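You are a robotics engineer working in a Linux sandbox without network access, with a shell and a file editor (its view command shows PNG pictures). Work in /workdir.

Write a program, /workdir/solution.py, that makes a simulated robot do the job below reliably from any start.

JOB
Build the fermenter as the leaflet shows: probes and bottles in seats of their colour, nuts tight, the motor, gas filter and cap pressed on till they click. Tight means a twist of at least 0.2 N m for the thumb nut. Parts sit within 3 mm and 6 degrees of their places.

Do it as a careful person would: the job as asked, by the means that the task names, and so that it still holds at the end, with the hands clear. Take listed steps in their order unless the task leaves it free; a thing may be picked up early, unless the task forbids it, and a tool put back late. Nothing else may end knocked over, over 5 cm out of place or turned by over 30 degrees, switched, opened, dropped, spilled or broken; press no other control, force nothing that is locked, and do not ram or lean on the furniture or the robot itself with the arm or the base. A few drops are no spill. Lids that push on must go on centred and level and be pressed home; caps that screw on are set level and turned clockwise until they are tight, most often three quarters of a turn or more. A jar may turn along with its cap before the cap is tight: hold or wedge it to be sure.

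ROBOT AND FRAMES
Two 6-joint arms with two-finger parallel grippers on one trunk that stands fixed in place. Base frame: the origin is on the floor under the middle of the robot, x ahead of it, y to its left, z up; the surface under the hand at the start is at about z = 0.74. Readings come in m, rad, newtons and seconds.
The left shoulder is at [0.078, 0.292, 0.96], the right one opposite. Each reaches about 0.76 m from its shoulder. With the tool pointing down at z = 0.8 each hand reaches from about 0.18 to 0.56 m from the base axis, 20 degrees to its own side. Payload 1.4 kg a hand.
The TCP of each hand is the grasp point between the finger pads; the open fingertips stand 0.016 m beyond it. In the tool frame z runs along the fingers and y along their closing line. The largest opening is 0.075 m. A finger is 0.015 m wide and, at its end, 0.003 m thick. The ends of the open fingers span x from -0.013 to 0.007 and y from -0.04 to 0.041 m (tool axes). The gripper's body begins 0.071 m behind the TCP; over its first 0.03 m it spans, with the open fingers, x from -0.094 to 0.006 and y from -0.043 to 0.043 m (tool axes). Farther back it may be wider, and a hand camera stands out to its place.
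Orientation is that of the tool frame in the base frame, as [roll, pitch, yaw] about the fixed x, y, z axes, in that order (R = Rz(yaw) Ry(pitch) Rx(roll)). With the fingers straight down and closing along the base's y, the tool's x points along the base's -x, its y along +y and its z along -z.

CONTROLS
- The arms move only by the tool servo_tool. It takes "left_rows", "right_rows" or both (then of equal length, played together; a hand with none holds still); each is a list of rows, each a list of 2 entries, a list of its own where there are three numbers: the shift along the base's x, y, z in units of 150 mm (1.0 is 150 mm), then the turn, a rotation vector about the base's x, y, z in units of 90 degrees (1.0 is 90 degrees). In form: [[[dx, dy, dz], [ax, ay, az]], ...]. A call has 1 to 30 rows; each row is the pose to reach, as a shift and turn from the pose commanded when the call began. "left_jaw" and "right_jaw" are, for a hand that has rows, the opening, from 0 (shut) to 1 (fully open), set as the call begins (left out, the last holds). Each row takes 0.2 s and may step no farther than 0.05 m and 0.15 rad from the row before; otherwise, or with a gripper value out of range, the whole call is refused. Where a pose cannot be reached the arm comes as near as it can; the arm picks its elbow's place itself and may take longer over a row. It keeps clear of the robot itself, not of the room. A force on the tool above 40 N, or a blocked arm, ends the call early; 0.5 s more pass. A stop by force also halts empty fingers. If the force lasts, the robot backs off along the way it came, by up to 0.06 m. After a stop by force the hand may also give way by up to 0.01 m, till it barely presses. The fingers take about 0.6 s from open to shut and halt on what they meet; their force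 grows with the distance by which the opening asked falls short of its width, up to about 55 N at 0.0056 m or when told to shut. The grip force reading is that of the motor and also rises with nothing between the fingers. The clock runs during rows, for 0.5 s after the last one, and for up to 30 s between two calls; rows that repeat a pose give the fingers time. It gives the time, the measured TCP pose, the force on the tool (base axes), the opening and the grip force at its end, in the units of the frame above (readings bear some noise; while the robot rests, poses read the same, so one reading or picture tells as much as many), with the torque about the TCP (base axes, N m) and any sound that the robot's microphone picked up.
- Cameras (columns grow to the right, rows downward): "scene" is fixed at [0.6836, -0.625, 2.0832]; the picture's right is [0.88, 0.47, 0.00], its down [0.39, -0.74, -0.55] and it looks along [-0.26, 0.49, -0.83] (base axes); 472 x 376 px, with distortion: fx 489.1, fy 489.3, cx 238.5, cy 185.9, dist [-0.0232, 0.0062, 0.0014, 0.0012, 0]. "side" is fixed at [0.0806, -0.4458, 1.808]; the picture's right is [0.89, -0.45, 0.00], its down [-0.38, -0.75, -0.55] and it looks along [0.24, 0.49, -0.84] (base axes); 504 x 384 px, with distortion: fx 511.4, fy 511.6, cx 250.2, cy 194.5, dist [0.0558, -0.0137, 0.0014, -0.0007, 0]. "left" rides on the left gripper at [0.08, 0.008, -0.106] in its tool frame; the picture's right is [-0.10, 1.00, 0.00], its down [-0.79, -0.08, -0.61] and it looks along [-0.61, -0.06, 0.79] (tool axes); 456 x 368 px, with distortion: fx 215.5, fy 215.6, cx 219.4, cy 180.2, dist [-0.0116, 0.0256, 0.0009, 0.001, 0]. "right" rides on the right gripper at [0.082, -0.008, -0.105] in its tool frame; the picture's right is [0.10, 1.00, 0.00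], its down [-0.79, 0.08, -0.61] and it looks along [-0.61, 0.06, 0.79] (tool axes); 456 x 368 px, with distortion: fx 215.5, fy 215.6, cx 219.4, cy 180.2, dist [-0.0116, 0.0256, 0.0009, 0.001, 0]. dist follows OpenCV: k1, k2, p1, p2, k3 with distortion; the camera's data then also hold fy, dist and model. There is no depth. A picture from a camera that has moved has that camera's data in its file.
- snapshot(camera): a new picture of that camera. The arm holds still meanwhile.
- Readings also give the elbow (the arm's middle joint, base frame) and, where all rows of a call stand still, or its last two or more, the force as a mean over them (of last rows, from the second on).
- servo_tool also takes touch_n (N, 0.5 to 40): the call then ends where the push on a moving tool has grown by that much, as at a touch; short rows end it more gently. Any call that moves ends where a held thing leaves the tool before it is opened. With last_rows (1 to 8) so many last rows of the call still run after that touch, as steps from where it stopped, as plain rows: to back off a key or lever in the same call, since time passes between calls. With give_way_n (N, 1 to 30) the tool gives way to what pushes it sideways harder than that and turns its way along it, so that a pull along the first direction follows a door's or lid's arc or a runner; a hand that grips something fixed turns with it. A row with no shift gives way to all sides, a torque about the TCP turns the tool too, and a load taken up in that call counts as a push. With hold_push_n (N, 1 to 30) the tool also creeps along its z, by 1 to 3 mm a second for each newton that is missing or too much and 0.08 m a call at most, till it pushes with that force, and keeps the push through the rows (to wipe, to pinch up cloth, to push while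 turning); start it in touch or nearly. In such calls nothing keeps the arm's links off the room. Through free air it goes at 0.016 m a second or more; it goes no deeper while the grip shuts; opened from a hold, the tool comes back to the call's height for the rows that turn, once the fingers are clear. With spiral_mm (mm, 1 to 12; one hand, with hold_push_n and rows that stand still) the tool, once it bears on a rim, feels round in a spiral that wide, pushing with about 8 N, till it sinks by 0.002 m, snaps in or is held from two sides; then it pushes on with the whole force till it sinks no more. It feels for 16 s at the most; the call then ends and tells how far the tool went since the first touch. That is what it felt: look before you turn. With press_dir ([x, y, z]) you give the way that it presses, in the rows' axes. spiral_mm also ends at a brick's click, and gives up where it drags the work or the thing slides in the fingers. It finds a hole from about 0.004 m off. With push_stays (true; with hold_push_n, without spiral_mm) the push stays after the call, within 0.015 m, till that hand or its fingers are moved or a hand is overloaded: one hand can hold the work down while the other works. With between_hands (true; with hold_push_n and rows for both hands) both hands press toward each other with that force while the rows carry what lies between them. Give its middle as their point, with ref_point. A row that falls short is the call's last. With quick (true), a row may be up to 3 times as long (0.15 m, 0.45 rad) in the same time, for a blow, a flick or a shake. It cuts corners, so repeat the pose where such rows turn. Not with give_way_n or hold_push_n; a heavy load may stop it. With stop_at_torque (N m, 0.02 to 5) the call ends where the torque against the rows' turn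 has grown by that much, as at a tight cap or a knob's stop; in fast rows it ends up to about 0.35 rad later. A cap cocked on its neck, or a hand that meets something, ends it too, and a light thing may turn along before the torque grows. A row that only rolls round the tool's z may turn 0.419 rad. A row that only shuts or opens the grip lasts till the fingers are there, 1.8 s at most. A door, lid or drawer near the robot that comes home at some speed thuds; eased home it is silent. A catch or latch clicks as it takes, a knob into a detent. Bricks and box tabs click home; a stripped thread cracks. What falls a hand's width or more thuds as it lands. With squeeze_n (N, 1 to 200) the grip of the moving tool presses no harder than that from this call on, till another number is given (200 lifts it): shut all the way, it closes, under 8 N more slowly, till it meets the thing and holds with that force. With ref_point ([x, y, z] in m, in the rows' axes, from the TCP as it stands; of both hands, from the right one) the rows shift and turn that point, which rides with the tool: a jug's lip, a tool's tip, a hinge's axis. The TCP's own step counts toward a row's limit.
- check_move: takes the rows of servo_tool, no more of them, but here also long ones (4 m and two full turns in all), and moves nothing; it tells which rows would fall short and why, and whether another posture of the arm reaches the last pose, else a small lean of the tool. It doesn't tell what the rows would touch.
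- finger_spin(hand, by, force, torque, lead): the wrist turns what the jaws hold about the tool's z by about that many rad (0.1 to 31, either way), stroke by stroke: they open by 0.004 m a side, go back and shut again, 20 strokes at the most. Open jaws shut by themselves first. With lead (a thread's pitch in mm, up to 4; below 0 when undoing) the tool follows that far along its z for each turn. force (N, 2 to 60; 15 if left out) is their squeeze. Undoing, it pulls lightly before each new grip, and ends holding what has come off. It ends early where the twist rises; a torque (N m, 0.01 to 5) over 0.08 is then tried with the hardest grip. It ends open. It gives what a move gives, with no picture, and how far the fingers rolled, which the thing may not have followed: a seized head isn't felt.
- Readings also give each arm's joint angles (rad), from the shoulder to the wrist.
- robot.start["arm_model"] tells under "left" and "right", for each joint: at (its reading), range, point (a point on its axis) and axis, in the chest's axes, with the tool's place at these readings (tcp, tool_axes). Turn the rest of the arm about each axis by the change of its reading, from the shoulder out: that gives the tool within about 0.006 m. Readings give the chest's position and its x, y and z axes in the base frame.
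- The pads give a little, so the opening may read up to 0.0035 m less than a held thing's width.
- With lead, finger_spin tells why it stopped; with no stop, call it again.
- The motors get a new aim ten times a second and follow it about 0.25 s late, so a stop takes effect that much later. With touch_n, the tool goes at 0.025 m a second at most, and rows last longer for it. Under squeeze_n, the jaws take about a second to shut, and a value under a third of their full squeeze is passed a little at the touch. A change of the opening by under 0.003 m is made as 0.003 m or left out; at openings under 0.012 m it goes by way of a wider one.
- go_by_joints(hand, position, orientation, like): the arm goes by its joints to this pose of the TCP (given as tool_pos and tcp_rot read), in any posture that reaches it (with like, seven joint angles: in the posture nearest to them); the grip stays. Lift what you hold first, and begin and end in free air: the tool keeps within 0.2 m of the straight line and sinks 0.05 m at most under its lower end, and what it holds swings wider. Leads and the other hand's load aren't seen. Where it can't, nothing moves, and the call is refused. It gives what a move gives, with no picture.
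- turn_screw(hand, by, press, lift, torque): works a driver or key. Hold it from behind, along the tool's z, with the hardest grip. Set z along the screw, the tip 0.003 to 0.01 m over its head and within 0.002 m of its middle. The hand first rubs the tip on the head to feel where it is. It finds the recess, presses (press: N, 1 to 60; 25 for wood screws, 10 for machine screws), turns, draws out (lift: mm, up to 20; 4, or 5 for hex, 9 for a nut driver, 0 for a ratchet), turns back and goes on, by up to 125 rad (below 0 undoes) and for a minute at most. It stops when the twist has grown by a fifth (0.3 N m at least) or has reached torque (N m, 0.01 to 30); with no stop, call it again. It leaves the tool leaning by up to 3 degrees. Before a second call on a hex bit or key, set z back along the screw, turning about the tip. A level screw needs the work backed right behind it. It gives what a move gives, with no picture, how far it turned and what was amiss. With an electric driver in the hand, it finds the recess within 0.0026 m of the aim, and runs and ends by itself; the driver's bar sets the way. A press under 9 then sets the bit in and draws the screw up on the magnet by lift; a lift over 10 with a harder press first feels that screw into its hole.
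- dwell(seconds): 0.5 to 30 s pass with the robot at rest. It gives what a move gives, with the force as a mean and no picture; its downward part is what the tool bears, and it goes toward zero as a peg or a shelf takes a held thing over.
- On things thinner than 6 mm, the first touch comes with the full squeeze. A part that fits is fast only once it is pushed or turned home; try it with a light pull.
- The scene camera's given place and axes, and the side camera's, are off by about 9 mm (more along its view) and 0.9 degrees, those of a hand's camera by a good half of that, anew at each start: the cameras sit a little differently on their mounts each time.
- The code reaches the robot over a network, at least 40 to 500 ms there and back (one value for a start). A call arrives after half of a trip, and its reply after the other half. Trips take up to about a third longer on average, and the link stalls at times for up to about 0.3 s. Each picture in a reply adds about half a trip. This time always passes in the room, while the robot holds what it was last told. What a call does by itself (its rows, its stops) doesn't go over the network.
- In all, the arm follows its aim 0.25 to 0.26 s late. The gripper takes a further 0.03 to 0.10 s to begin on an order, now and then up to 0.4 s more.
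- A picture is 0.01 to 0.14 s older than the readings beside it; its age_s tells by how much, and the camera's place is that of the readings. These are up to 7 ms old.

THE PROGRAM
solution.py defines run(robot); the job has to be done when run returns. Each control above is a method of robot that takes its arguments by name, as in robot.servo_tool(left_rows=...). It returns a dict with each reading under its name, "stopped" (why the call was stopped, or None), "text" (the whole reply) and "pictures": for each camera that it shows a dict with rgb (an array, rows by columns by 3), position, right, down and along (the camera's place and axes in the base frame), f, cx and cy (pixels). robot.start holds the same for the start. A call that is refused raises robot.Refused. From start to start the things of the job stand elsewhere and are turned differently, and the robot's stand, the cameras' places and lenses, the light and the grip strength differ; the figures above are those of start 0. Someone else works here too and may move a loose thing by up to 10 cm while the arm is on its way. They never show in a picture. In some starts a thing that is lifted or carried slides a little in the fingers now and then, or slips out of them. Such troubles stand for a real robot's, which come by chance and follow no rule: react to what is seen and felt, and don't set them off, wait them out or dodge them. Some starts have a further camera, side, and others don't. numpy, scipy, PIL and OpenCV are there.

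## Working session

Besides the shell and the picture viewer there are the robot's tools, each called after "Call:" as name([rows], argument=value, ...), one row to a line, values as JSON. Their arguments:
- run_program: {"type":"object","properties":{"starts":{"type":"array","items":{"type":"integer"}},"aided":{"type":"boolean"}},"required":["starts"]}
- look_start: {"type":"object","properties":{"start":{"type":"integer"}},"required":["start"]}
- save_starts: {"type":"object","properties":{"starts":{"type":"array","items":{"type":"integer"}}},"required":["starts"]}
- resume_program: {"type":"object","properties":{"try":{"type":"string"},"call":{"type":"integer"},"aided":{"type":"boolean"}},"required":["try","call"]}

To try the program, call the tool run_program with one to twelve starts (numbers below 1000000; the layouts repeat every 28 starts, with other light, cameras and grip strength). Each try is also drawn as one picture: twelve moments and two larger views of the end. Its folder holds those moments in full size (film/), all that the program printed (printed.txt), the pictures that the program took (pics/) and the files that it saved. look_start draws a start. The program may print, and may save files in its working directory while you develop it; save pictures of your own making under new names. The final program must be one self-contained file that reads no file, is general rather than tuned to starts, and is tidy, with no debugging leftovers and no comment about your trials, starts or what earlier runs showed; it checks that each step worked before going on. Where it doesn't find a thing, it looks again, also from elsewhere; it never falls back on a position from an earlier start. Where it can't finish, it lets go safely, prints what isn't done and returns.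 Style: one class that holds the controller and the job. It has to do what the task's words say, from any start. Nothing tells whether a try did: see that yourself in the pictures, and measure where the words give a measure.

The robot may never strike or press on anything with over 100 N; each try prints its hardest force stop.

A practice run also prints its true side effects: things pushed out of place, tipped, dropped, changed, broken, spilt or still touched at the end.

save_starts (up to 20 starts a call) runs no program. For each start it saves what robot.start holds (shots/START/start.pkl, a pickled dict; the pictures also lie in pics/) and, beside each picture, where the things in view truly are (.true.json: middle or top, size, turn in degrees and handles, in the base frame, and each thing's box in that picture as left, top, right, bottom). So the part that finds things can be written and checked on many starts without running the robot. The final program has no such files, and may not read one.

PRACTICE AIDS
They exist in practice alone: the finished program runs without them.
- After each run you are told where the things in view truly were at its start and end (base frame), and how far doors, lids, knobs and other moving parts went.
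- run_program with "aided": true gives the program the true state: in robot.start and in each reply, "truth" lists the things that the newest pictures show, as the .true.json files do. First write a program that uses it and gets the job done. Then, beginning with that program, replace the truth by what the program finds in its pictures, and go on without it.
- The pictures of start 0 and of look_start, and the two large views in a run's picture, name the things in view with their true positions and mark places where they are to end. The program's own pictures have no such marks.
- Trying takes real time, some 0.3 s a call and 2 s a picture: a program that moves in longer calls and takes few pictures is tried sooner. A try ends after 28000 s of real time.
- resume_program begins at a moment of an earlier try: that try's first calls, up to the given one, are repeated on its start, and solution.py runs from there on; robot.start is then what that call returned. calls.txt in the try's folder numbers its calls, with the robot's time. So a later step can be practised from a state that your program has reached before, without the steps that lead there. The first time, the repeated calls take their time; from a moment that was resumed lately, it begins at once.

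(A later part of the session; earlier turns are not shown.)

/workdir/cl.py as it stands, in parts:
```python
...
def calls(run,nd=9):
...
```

```bash
cd /workdir && grep -v "slide err\|steer\|look " runs/017_start27/log.txt | cut -c1-200 | tail -60; grep -i "nut\|head" runs/017_start27/*.txt | grep -v "log.txt" | cut -c1-400 | head
```

```text
[163 p35 0s c0] ==== STEP 4 nut
[163 p35 0s c0] plan left cost 2.2 [336.5 -33.5 761.3] tilt 10 hd -120 home
[164 p35 328s c1]  cross l [336.5 -33.5 801.3] tilt 10 hd -120 err [-0.   1.9  0.5]
[169 p36 336s c1]  jaws (0,) op 26.8 F [0.6 0.9 0.5] M [-0.01, 0.0, 0.03] 36.4
[171 p37 338s c1]  hold moved [-0.6 -0.  -0.8][ 3.3  2.2 -0.6] TRUE [   3.3 -198.3   46. ] z [37. 56.] tilt 0 yaw 143.0 est [   4.  -198.1   46.6]
[173 p37 346s c1]  cross l [405.9 163.  934.1] tilt 10 hd -15 err [-0.8 -1.8 -4.7]
[174 p38 346s c1]  hold moved [ 0. -0. -0.][-6.8 -1.5  1.2] TRUE [ 78.2  -2.3 175. ] z [166. 185.] tilt 1 yaw -112.0 est [ 77.5  -1.6 175.3]
[176 p39 348s c1]  hold moved [ 0.2 -0.  -0.1][-4.3 -3.7  0.8] TRUE [ 78.2  -0.3 162. ] z [152. 171.] tilt 0 yaw -112.0 est [ 78.1   0.1 162. ]
[179 p39 353s c1]  dip in berth [-0.8  0.3  0.2] axis [24.7 -9.5] gates [6.9] dq [ 1.4 30.4 -1.9 -0.1  0.6  1.9] op 26.8 F [-1.1  0.6 -0.1] M [0.01, -0.11, -0.01]
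[182 p39 357s c1]  press (4,) False in berth [-0.3  0.4  0.3] axis [ 6.5 -4.1] op 26.8 F [-0.8  0.   0.4] M [0.2, -0.04, 0.0]
[183 p39 359s c1]  jaws (0.034,) op 33.8 F [-0.2  0.2  0.2] M [0.0, 0.0, -0.02] 0.1
[185 p40 361s c1]  LET GO nut True in berth [-0.3  0.5  0.4] axis [2.2 1. ] TRUE [ 78.2  -0.3 151. ] z [141. 160.] tilt 0 yaw -112.0 est [ 77.6   0.6 151.3]
[185 p40 361s c2] stroke left 6.062507961410731 [-2.8  0.  21.8] tilt 5 hd -0 [435. 255.]
[186 p40 367s c2]  cross l [408.6 159.3 933.6] tilt 5 hd 75 err [-0.1 -1.6 -0.3]
[189 p41 373s c2] turned [ 1.5 -0.5  0.2] [  5.6 -21.2  23.8   6.2  -9.4 -18. ] op 27.2 F [ 2.2 -1.4  0.7] M [-0.01, -0.16, 0.06] 14.7
[191 p41 381s c2] turned [-2.7  0.5 -3.3] [  4.9 -23.1  14.5  17.1 -10.  -16.2] op 27.4 F [ 2.9 -1.1  0.2] M [0.0, -0.16, 0.06] 14.5
[193 p41 389s c2] turned [-2.6  0.2 -3.4] [  4.7 -24.2  13.1  16.9 -10.6 -12.2] op 27.6 F [ 3.5 -0.8  0.3] M [-0.03, -0.17, 0.06] 15.2
[195 p41 397s c2] turned [-3.   0.2 -3.4] [  4.6 -26.3  16.2  15.  -12.1 -16.3] op 27.6 F [ 3.1 -1.3  0.1] M [0.0, -0.17, 0.05] 14.9
[197 p41 405s c2] turned [-3.5  1.2 -3.3] [  4.1 -24.   16.3  15.8  -7.7 -16.8] op 27.6 F [ 3.2 -0.9  0.4] M [0.02, -0.12, 0.04] 14.2
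[199 p41 413s c2] turned [-2.6  0.3 -3.1] [  3.4 -25.2  17.7  13.1 -12.5 -13.5] op 27.6 F [ 4.  -1.2  0.7] M [0.07, -0.03, 0.02] 14.7
[201 p41 421s c2] turned [-2.1  0.4 -3.4] [  3.1 -24.7  17.6  14.3 -10.7 -15.9] op 27.6 F [ 2.2 -1.9  0. ] M [0.03, -0.1, 0.06] 10.1
[203 p41 429s c2] turned [-2.4  0.2 -3.2] [  4.8 -25.4  17.5  14.2 -10.4 -16.1] op 27.4 F [ 3.4 -1.9  0.1] M [0.03, -0.06, 0.07] 13.3
[205 p41 436s c2] turned [-2.9  0.4 -3.9] [  3.  -26.6  18.2  14.  -10.1 -17.8] op 26.8 F [ 2.9 -1.5  1.1] M [-0.01, -0.21, 0.04] 12.5
[207 p41 444s c2] turned [-2.9  0.3 -3. ] [  4.9 -22.7  14.1  16.6 -11.  -14.2] op 26.8 F [ 3.2 -1.4  0.8] M [0.0, -0.17, 0.05] 15.5
[208 p41 446s c2]  jaws (0.039,) op 38.8 F [-0.6  1.1  0. ] M [0.03, 0.0, 0.0] 0.1
[210 p42 448s c2] TRUE [ 78.2  -0.3 145. ] z [135. 154.] tilt 0 yaw -88.0 est [ 77.9   0.1 144.5]
[210 p42 448s c2] ==== STEP 5 nut
[210 p42 448s c3] Traceback (most recent call last):
  File "solution.py", line 1614, in run
    resumed(s)
    ~~~~~~~^^^
  File "solution.py", line 1669, in resumed
    def resumed(s): s.assemble()
                    ~~~~~~~~~~^^
  File "solution.py", line 1542, in assemble
    self.fit(thing)
    ~~~~~~~~^^^^^^^
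  File "solution.py", line 1580, in <lambda>
    if old: setattr(Builder,name,lambda s,*a,**k:g(old,s,*a,**k))
                                                 ~^^^^^^^^^^^^^^
  File "solution.py", line 1638, in _
    return old(s,thing)
  File "solution.py", line 1518, in fit
    move = self.plan(thing)
  File "solution.py", line 1580, in <lambda>
    if old: setattr(Builder,name,lambda s,*a,**k:g(old,s,*a,**k))
                                                 ~^^^^^^^^^^^^^^
  File "solution.py", line 1641, in _
    m=old(s,thing,*a); say('plan',m.arm.name,f'cost {m.cost:.1f}',att(frame_of(thing)@hinge(UP,m.spin)@m.hold),'home' if m.berth.home else frame_of(m.berth)[:3,3]*1e3); return m
  File "solution.py", line 1335, in plan
    require(np.isfinite(best.cost), "no arm can take it")
    ~~~~~~~^^^^^^^^^^^^^^^^^^^^^^^^^^^^^^^^^^^^^^^^^^^^^^
  File "solution.py", line 813, in require
    raise RuntimeError(complaint)
RuntimeError: no arm can take it

[210 p42 448s c3] END mem 123
```

```bash
cd /workdir && cat > t.py <<'E'
from cl import *
C=calls('018_start10')
for c in C:
    if 48<=c.n<=64 or 145<=c.n<=153 or 176<=c.n<=184:
        print(c.n,len(c.aims),(c.aims[0]-c.q0)[1:]*1e3,(c.aims[-1]-c.q0)[3:5]*1e3,'dq',(c.q-c.q0)[1:]*1e3)
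E
python t.py
```

```text
48 14 [-35.4  49.3 -68.5  -8.2  10.7] [-465.6  -13.5] dq [  17.2  416.5 -446.4    3.3    3. ]
49 3 [-17.1 -12.  -34.3   4.6   4.3] [-16.2 -12.7] dq [-1.3  1.8 -2.6  9.7  0.2]
50 3 [-17.1 -12.  -36.   -2.9   4.3] [-16.9 -14.5] dq [ 1.2 -2.3  1.1  5.1  0.2]
51 3 [-17.1 -12.  -36.1 -19.2   4.2] [-16.9 -19.2] dq [-1.   1.5 -2.5  0.3 -0.5]
52 3 [-17.1 -12.  -39.1 -19.1   4.3] [-17.9 -19.1] dq [ 1.2 -1.7 -3.9 -0.9  0.8]
53 3 [-17.2 -12.1 -34.8 -19.2   4.4] [-16.9 -19.2] dq [ 0.4 -0.6  0.2 -0.2 -0.9]
54 3 [-17.2 -12.1 -37.   -7.2   4.4] [-17.5 -15.6] dq [-0.3  0.4 -0.1  0.1  0.6]
55 3 [-17.2 -12.1 -40.5  -5.3   4.4] [-18.6 -15. ] dq [-0.7  1.7 -5.9  0.8 -1.1]
57 3 [-17.2 -12.1  -9.6 -36.9   4.5] [ -9.6 -24.4] dq [-0.8  0.8 -0.5 -2.7  1.1]
58 3 [-17.2 -12.1  -9.7 -39.9   4.5] [ -9.7 -25.5] dq [ 0.3 -0.4  0.7 -2.1  0.4]
59 3 [-17.2 -12.1   0.2 -40.    4.5] [ -6.7 -25.6] dq [ 1.1 -1.   3.7 -1.1 -1.1]
60 3 [-17.2 -12.1 -17.8 -41.5   4.4] [-11.8 -26.1] dq [-1.   1.6 -1.1 -2.8  0.6]
61 3 [-17.2 -12.1 -20.7 -19.7   4.5] [-12.7 -19.7] dq [ 0.  -0.1  0.   0.1  0.6]
62 3 [-17.2 -12.1 -23.6 -19.7   4.5] [-13.6 -19.7] dq [ 0.2  0.1 -0.4 -0.2 -0.9]
63 3 [-17.2 -12.1 -26.4 -19.7   4.5] [-14.4 -19.7] dq [-0.1  0.1 -0.3 -1.2 -1.2]
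64 3 [-17.2 -12.1 -29.1   0.2   4.5] [-15.3 -13.7] dq [-0.4  0.5 -1.4  8.8  1.4]
146 3 [-15.9  -9.9  15.6 -21.5 -10.6] [ 7.3 -8.8] dq [ 0.5 -0.1  8.2 -3.5  0.7]
147 3 [-15.8  -9.8  -8.5 -20.7 -13.1] [ 0.6 -8.8] dq [-0.6  1.  -0.9 -2.4 -1.8]
148 3 [-15.8  -9.8 -12.7 -18.2 -12.2] [-0.7 -8.1] dq [-0.5  1.3 -2.5 -4.2 -3.6]
149 3 [-15.8  -9.9 -14.4  11.4  10.6] [-1.3  0.6] dq [-0.4  0.5 -5.   3.5  1. ]
150 3 [-15.8  -9.9   3.9  10.5  12.1] [3.9 0.5] dq [ 1.  -1.2  1.4  1.7  0.5]
151 3 [-15.8  -9.9  16.6   9.5  14.2] [7.8 0.3] dq [-0.3  1.6  5.3  0.7  3.2]
152 3 [-15.7  -9.8 -12.7  -3.7 -10.8] [-0.6 -3.7] dq [ 0.2 -0.4  0.2  0.1  1.4]
153 3 [-15.7  -9.8 -15.5  10.1 -14.6] [-1.5  0.5] dq [ 2.1 -2.8  2.6  0.9 -1.3]
177 3 [-1.1 -0.6 -0.1 16.2  0. ] [-0.1  4.7] dq [-0.3  0.8 -0.5  5.1  0.6]
178 3 [-1.1 -0.6 -0.1 12.4  0. ] [-0.1  3.6] dq [ 0.9 -1.6  0.8 -0.3 -1.8]
179 3 [-1.1 -0.6 10.  15.4  0. ] [3.  4.5] dq [ 0.2 -0.1  0.9  6.3  1.6]
180 3 [ -1.1  -0.6  -0.1 -14.1   0. ] [-0.1 -4.3] dq [-1.6  3.  -2.3 -3.1 -0.7]
181 3 [ -1.1  -0.6 -10.7 -14.1   0. ] [-3.3 -4.3] dq [ 0.   0.3 -0.4 -1.  -0.1]
182 3 [ -1.1  -0.6 -11.5 -15.2   0. ] [-3.5 -4.6] dq [-1.9  4.2 -6.4 -1.7  1.6]
183 3 [-1.1 -0.6  9.6 -0.1  0. ] [ 2.8 -0.1] dq [ 0.6 -1.2  2.6  1.8 -1. ]
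184 3 [-1.1 -0.6  8.2 -0.1  0. ] [ 2.4 -0.1] dq [ 3.1 -3.1  4.   0.1  0.7]
```

```bash
cd /workdir && grep -v "slide err\|steer\|look " runs/016_start27/log.txt | cut -c1-330 | tail -32; ls runs/016_start27; grep -n "twist" runs/018_start14/log.txt | tail -3 | cut -c1-200; grep -n "twist\|TRUE" runs/018_start14/log.txt | tail -75 | head -50 | cut -c1-160
```

```text
[283 p52 601s c7]  jaws (0,) op 27.2 F [-0.4  0.3  0. ] M [-0.03, -0.05, 0.0] 14.6
[285 p52 608s c8] turned [-0.4 -9.5  1.5 -0.4  8.6 -2.7] op 27.2 F [ 2.1 -1.3  2. ] M [0.01, -0.14, 0.04] 14.3
[286 p52 610s c8]  jaws (0.039,) op 39.2 F [-0.2  0.4 -0.1] M [0.01, 0.01, 0.0] 0.1
[287 p53 610s c8] TRUE [ 78.2  -0.3 143. ] z [134. 153.] tilt 0 yaw -111.0 est [ 78.5   1.7 144.5]
[290 p53 620s c8]  jaws (0,) op 27.2 F [-0.7 -0.4  0.5] M [0.01, 0.01, 0.01] 14.4
[292 p53 627s c8] turned [ -1.4 -11.6   3.7  -1.4   8.7  -6.8] op 27.2 F [ 2.7 -1.4  1.3] M [0.03, -0.1, 0.13] 14.5
[293 p53 628s c8]  jaws (0.039,) op 39.2 F [-1.8  2.2 -1.2] M [-0.02, -0.01, -0.04] 0.0
[294 p54 628s c8] TRUE [ 78.2  -0.3 143. ] z [133. 152.] tilt 0 yaw 71.0 est [ 78.5   1.6 143.5]
[298 p54 640s c8]  jaws (0,) op 27.4 F [ 0.5 -0.5 -0.6] M [-0.03, -0.03, -0.02] 14.8
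[300 p54 647s c8] turned [  1.1 -11.9   3.6  -0.4  11.2 -14.2] op 27.2 F [ 3.2 -1.3  1.4] M [0.01, -0.04, 0.17] 15.1
[302 p54 650s c9]  jaws (0,) op 26.8 F [0.5 0.5 0.4] M [-0.08, 0.0, -0.01] 48.5
[303 p54 652s c9] twist 15 [ 0.1  0.1  0.   0.  -0.  -2. ] -0.13 op 26.8 F [-0.5  0.  -0.6] M [-0.05, -0.07, 0.05]
[304 p54 654s c9] twist 30 [ 0.1  0.   0.   0.  -0.  -8. ] -0.22 op 26.8 F [-0.1 -0.7  1.1] M [-0.06, -0.15, 0.13]
[305 p54 655s c9] twist 45 [  0.   -0.1   0.    0.4   1.9 -20.2] -0.27 op 26.8 F [-1.3 -0.6  0.7] M [-0.1, -0.26, 0.13]
[306 p54 657s c9] twist 60 [  0.   -0.1   0.    0.3   0.9 -30.1] -0.31 op 26.8 F [-0.6  0.2 -0.1] M [-0.05, -0.29, 0.12]
[307 p54 658s c9] twist 75 [ -0.   -0.    0.   -1.1   3.3 -51.3] -0.25 op 26.8 F [-1.7  0.3  0.4] M [-0.09, -0.33, 0.12]
[308 p54 660s c9] twist 90 [  0.    0.    0.   -0.7   4.2 -62.5] -0.30 op 26.8 F [-0.8  0.3  0.5] M [-0.1, -0.32, 0.1]
[309 p54 661s c9] twist 105 [ -0.1  -0.    0.   -0.9   3.2 -74.3] -0.32 op 26.8 F [-1.1 -0.1  0.5] M [-0.15, -0.29, 0.14]
[310 p54 663s c9] twist 120 [ -0.1  -0.    0.   -1.1   5.3 -93.6] -0.29 op 26.8 F [-0.6  1.5  0.1] M [-0.13, -0.38, 0.14]
[311 p54 664s c9] twist 135 [  -0.2   -0.     0.    -1.9    5.5 -101.6] -0.36 op 26.8 F [-1.6  0.5 -0.1] M [-0.12, -0.37, 0.12]
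[312 p54 666s c9] twist 150 [   0.    -0.     0.    -1.7    5.4 -115.6] -0.38 op 26.8 F [-0.4  0.7  0.6] M [-0.19, -0.28, 0.12]
[313 p54 668s c9] twist 165 [  -0.1    0.2    0.    -0.8    7.2 -131.8] -0.37 op 26.8 F [-0.8  0.8 -0.1] M [-0.19, -0.33, 0.17]
[314 p54 669s c9] twist 180 [   0.1    0.2    0.    -0.9    6.1 -144.7] -0.39 op 26.8 F [-0.1  0.8  0.4] M [-0.19, -0.34, 0.15]
[315 p54 671s c9] twist 195 [   0.1    0.3    0.     0.6    6.6 -156.8] -0.43 op 26.8 F [-0.6  0.2  1. ] M [-0.22, -0.33, 0.12]
[316 p54 672s c9] twist 210 [   0.1    0.6    0.1   -0.5    8.  -173.9] -0.41 op 26.8 F [-0.5  1.3 -0.1] M [-0.25, -0.36, 0.14]
[317 p54 674s c9] twist 225 [   0.     0.6    0.2   -1.2    8.2 -185. ] -0.44 op 26.8 F [0.2 0.4 1.6] M [-0.23, -0.25, 0.18]
[318 p54 675s c9] twist 240 [   0.1    0.8    0.1   -1.9    7.4 -205.9] -0.36 op 26.8 F [ 1.6 -0.7  3.6] M [-0.05, -0.04, 0.16]
[319 p54 677s c9] twist 255 [   0.1    0.9    0.1   -1.7    7.2 -215.9] -0.41 op 26.8 F [1.1 0.4 1.1] M [-0.26, -0.29, 0.1]
[320 p55 677s c9] TRUE [ 78.2  -0.3 142. ] z [133. 152.] tilt 0 yaw -91.0 est [ 78.6   1.4 143.3]
[321 p55 679s c9]  jaws (0.039,) op 38.8 F [0.  0.4 0.6] M [0.02, -0.02, -0.01] 0.1
[322 p55 681s c9] ==== STEP 5 nut
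[322 p55 681s c9] END mem 122
calls.pkl
calls.txt
film
film.png
log.txt
looks.pkl
pics
printed.txt
solution.py
state4.pkl
state5.pkl
696:[696 p93 1189s c48] twist 925 [  4.9 -10.1  14.8  -8.8   3.8 -25.1] 0.03 op 26.8 F [-0.8 -1.4  3.3] M [-0.13, -0.31, 0.05]
697:[697 p93 1190s c48] twist 950 [  4.1  -8.2  12.5  -6.6   4.9 -25. ] 0.08 op 26.8 F [ 1.7 -2.9  5.1] M [0.14, 0.12, 0.07]
698:[698 p93 1191s c48] twist 975 [  4.2  -9.8  14.4  -9.4   3.5 -24.9] 0.04 op 26.8 F [-0.8 -1.9  3. ] M [-0.02, -0.22, 0.06]
641:[643 p91 1122s c47] twist 450 [  3.3  -1.1   2.   -0.4   3.8 -22. ] 0.03 op 26.3 F [-1.3 -1.   2.3] M [0.04, -0.31, 0.05]
642:[644 p91 1123s c47] twist 475 [  4.6  -1.7   2.9  -1.1   5.9 -18.7] 0.00 op 26.3 F [-1.9  0.   2.6] M [-0.01, -0.26, 0.02]
643:[645 p91 1124s c47] twist 500 [  2.2  -2.4   3.7  -2.1   3.  -22. ] 0.06 op 26.3 F [-2.1 -0.4  0.6] M [0.02, -0.32, 0.08]
644:[646 p91 1126s c47] twist 525 [  1.7  -2.5   3.8  -1.9   3.9 -21.5] 0.05 op 26.3 F [-1.   0.   2.4] M [-0.05, -0.14, 0.06]
645:[647 p91 1127s c47] twist 550 [  3.6  -3.    4.1  -2.4   4.9 -18.6] 0.00 op 26.3 F [-1.1 -0.9  2.6] M [0.06, -0.34, 0.03]
646:[648 p91 1128s c47] twist 575 [  3.6  -5.    7.3  -5.5   4.8 -20.3] 0.02 op 26.3 F [-2.5 -1.2  1.9] M [0.05, -0.46, 0.06]
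647:[649 p91 1129s c47] twist 600 [  2.5  -5.6   8.1  -5.8   2.9 -25.6] 0.04 op 26.3 F [-1.7 -0.9  1.4] M [-0.01, -0.25, 0.06]
648:[650 p91 1131s c47] twist 625 [  3.5  -5.5   8.   -6.    3.7 -25.5] 0.03 op 26.3 F [-1.4 -1.6  2. ] M [0.03, -0.34, 0.06]
649:[651 p91 1132s c47] twist 650 [  3.1  -7.9  11.3  -8.9   3.4 -25.9] 0.04 op 26.3 F [-2.  0.  1.] M [-0.04, -0.27, 0.06]
650:[652 p91 1133s c47] twist 675 [  4.4  -8.4  12.   -9.4   4.1 -25.5] 0.01 op 26.3 F [-2.7 -1.   2.3] M [0.05, -0.45, 0.04]
654:[655 p92 1136s c48] TRUE [-26.7 -73.3 144. ] z [135. 154.] tilt 0 yaw 147.0 est [-26.5 -73.  144.9]
655:[655 p92 1136s c48] TRUE [ 14.2  -0.3 139. ] z [124. 154.] tilt 0 yaw -90.0 est [  0.4  -0.2 138.8]
660:[660 p93 1146s c48] twist 25 [  1.5   0.4  -0.6   0.1  -0.6 -18.4] 0.02 op 26.8 F [-1.3 -0.7  2.3] M [0.08, 0.0, 0.03]
661:[661 p93 1147s c48] twist 50 [  2.5   1.4  -2.1   1.3   1.2 -20.5] 0.03 op 26.8 F [-1.4 -1.5  1.2] M [0.37, -0.12, 0.06]
662:[662 p93 1148s c48] twist 75 [  3.5   1.6  -2.5   2.    2.5 -17.3] 0.05 op 26.8 F [-1.5 -2.6  1.5] M [0.36, -0.15, 0.08]
663:[663 p93 1149s c48] twist 100 [  3.9   1.5  -2.    1.6   1.1 -21.1] 0.02 op 26.8 F [-1.1 -1.4  1.9] M [0.29, -0.08, 0.05]
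664:[664 p93 1150s c48] twist 125 [  4.8   1.7  -2.8   3.1   3.5 -16.2] 0.01 op 26.8 F [-1.  -2.1  2.7] M [0.36, -0.12, 0.04]
665:[665 p93 1152s c48] twist 150 [  5.5   2.1  -3.    2.8   3.1 -21.5] 0.03 op 26.8 F [-1.1 -1.7  1. ] M [0.31, -0.12, 0.06]
666:[666 p93 1153s c48] twist 175 [  6.1   3.3  -4.6   4.7   5.3 -17.8] 0.03 op 26.8 F [-2.  -1.5  1.3] M [0.3, -0.11, 0.06]
667:[667 p93 1154s c48] twist 200 [  5.9   2.3  -3.2   3.5   5.2 -19.9] 0.04 op 26.8 F [-1.2 -1.   1.6] M [0.31, -0.14, 0.07]
668:[668 p93 1155s c48] twist 225 [  4.1   2.4  -3.5   4.9   3.2 -19.8] 0.06 op 26.8 F [-1.8  0.1  0.4] M [0.17, -0.07, 0.08]
669:[669 p93 1156s c48] twist 250 [  4.1   2.5  -3.6   5.    3.2 -19.7] 0.06 op 26.8 F [-3.   0.7  0.5] M [0.15, -0.04, 0.07]
670:[670 p93 1158s c48] twist 275 [  4.2   2.4  -3.5   4.9   5.3 -18.6] 0.02 op 26.8 F [-2.8  0.3 -0.3] M [0.09, -0.04, 0.03]
671:[671 p93 1159s c48] twist 300 [  4.6   2.5  -3.6   5.    5.4 -18.2] 0.07 op 26.8 F [-2.6  0.5  0.9] M [0.15, -0.07, 0.08]
672:[672 p93 1160s c48] twist 325 [  5.3   1.8  -3.5   5.5   5.6 -16.5] 0.04 op 26.8 F [-2.8  1.2  1.1] M [0.13, -0.11, 0.06]
673:[673 p93 1161s c48] twist 350 [  6.1   1.9  -3.6   5.4   5.6 -16.6] 0.03 op 26.8 F [-2.4  1.3  1. ] M [0.15, -0.18, 0.05]
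674:[674 p93 1162s c48] twist 375 [  5.8   0.9  -2.3   4.2   5.4 -17.9] 0.04 op 26.8 F [-2.6  0.6  0.9] M [0.09, -0.16, 0.06]
675:[675 p93 1164s c48] twist 400 [  6.2   0.9  -2.2   5.6   5.1 -21.5] 0.06 op 26.8 F [-2.2  0.5  1.8] M [0.06, -0.16, 0.07]
676:[676 p93 1165s c48] twist 425 [  5.7   1.1  -2.3   5.6   4.3 -20. ] 0.03 op 26.8 F [-2.7  0.2 -0.5] M [0.06, -0.2, 0.05]
677:[677 p93 1166s c48] twist 450 [  4.9   0.   -0.7   4.2   5.2 -19.7] 0.08 op 26.8 F [-1.6 -0.5  1.8] M [0.03, -0.14, 0.09]
678:[678 p93 1167s c48] twist 475 [  4.1   1.2  -2.3   5.9   5.3 -20.5] -0.00 op 26.8 F [-0.7  0.1  1.4] M [0.07, -0.15, 0.01]
679:[679 p93 1168s c48] twist 500 [  5.    1.1  -1.9   4.4   5.5 -18.6] 0.03 op 26.8 F [-0.7 -2.3  3.3] M [0.09, -0.14, 0.04]
680:[680 p93 1170s c48] twist 525 [  3.9   1.1  -1.9   5.1   5.5 -18.6] 0.08 op 26.8 F [-0.1 -1.4  3.2] M [0.02, -0.17, 0.09]
681:[681 p93 1171s c48] twist 550 [  5.1   1.5  -1.7   5.1   4.2 -23.5] 0.07 op 26.8 F [-0.3 -0.8  2.1] M [0.05, -0.15, 0.08]
682:[682 p93 1172s c48] twist 575 [  5.6  -0.5   1.1   2.7   4.8 -21.9] 0.06 op 26.8 F [ 0.1 -0.5  2.9] M [0.04, -0.18, 0.08]
683:[683 p93 1173s c48] twist 600 [  4.5  -0.3   0.8   3.2   4.6 -24. ] 0.07 op 26.8 F [ 0.1 -1.7  4. ] M [0.02, -0.17, 0.08]
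684:[684 p93 1174s c48] twist 625 [  4.9  -0.4   0.9   3.3   4.8 -21.6] 0.03 op 26.8 F [-0.3 -1.4  3.9] M [0.02, -0.16, 0.04]
685:[685 p93 1176s c48] twist 650 [  5.9  -2.8   4.3  -0.    6.  -21.5] 0.02 op 26.8 F [-1.3 -1.8  3.5] M [-0.01, -0.2, 0.03]
686:[686 p93 1177s c48] twist 675 [  5.6  -2.4   3.7   0.7   5.  -21.8] 0.02 op 26.8 F [-0.5 -1.5  3.1] M [0.04, -0.17, 0.03]
687:[687 p93 1178s c48] twist 700 [  5.6  -3.    4.7  -0.2   5.8 -22.8] 0.05 op 26.8 F [-0.4 -1.6  3.8] M [0.02, -0.18, 0.06]
688:[688 p93 1179s c48] twist 725 [  4.5  -3.    5.   -0.    5.8 -22.9] 0.00 op 26.8 F [-0.5 -1.7  2.8] M [-0.03, -0.22, 0.02]
689:[689 p93 1180s c48] twist 750 [  5.2  -5.    7.7  -2.9   5.8 -22.1] 0.02 op 26.8 F [-0.9 -1.7  3.3] M [-0.04, -0.29, 0.04]
690:[690 p93 1182s c48] twist 775 [  4.4  -5.2   8.   -2.7   5.4 -25.9] 0.01 op 26.8 F [-0.9 -0.8  2.8] M [-0.03, -0.25, 0.03]
691:[691 p93 1183s c48] twist 800 [  5.   -5.8   8.9  -3.6   4.9 -25.3] 0.02 op 26.8 F [-2.1 -2.3  3.9] M [-0.03, -0.27, 0.04]
692:[692 p93 1184s c48] twist 825 [  5.3  -6.1   9.2  -3.5   4.8 -26. ] 0.04 op 26.8 F [-1.9 -1.9  3.8] M [-0.02, -0.27, 0.06]
693:[693 p93 1185s c48] twist 850 [  4.5  -7.3  10.9  -5.6   4.  -21.7] 0.01 op 26.8 F [-1.6 -1.7  4.2] M [-0.04, -0.34, 0.04]
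694:[694 p93 1187s c48] twist 875 [  3.6  -7.4  11.   -5.4   3.7 -23.6] 0.01 op 26.8 F [-0.5 -0.7  3.2] M [-0.09, -0.26, 0.03]
695:[695 p93 1188s c48] twist 900 [  4.3  -9.9  14.6  -9.    4.1 -24.8] 0.06 op 26.8 F [-0.8 -1.1  4.1] M [-0.09, -0.3, 0.08]
696:[696 p93 1189s c48] twist 925 [  4.9 -10.1  14.8  -8.8   3.8 -25.1] 0.03 op 26.8 F [-0.8 -1.4  3.3] M [-0.13, -0.31, 0.05]
697:[697 p93 1190s c48] twist 950 [  4.1  -8.2  12.5  -6.6   4.9 -25. ] 0.08 op 26.8 F [ 1.7 -2.9  5.1] M [0.14, 0.12, 0.07]
```

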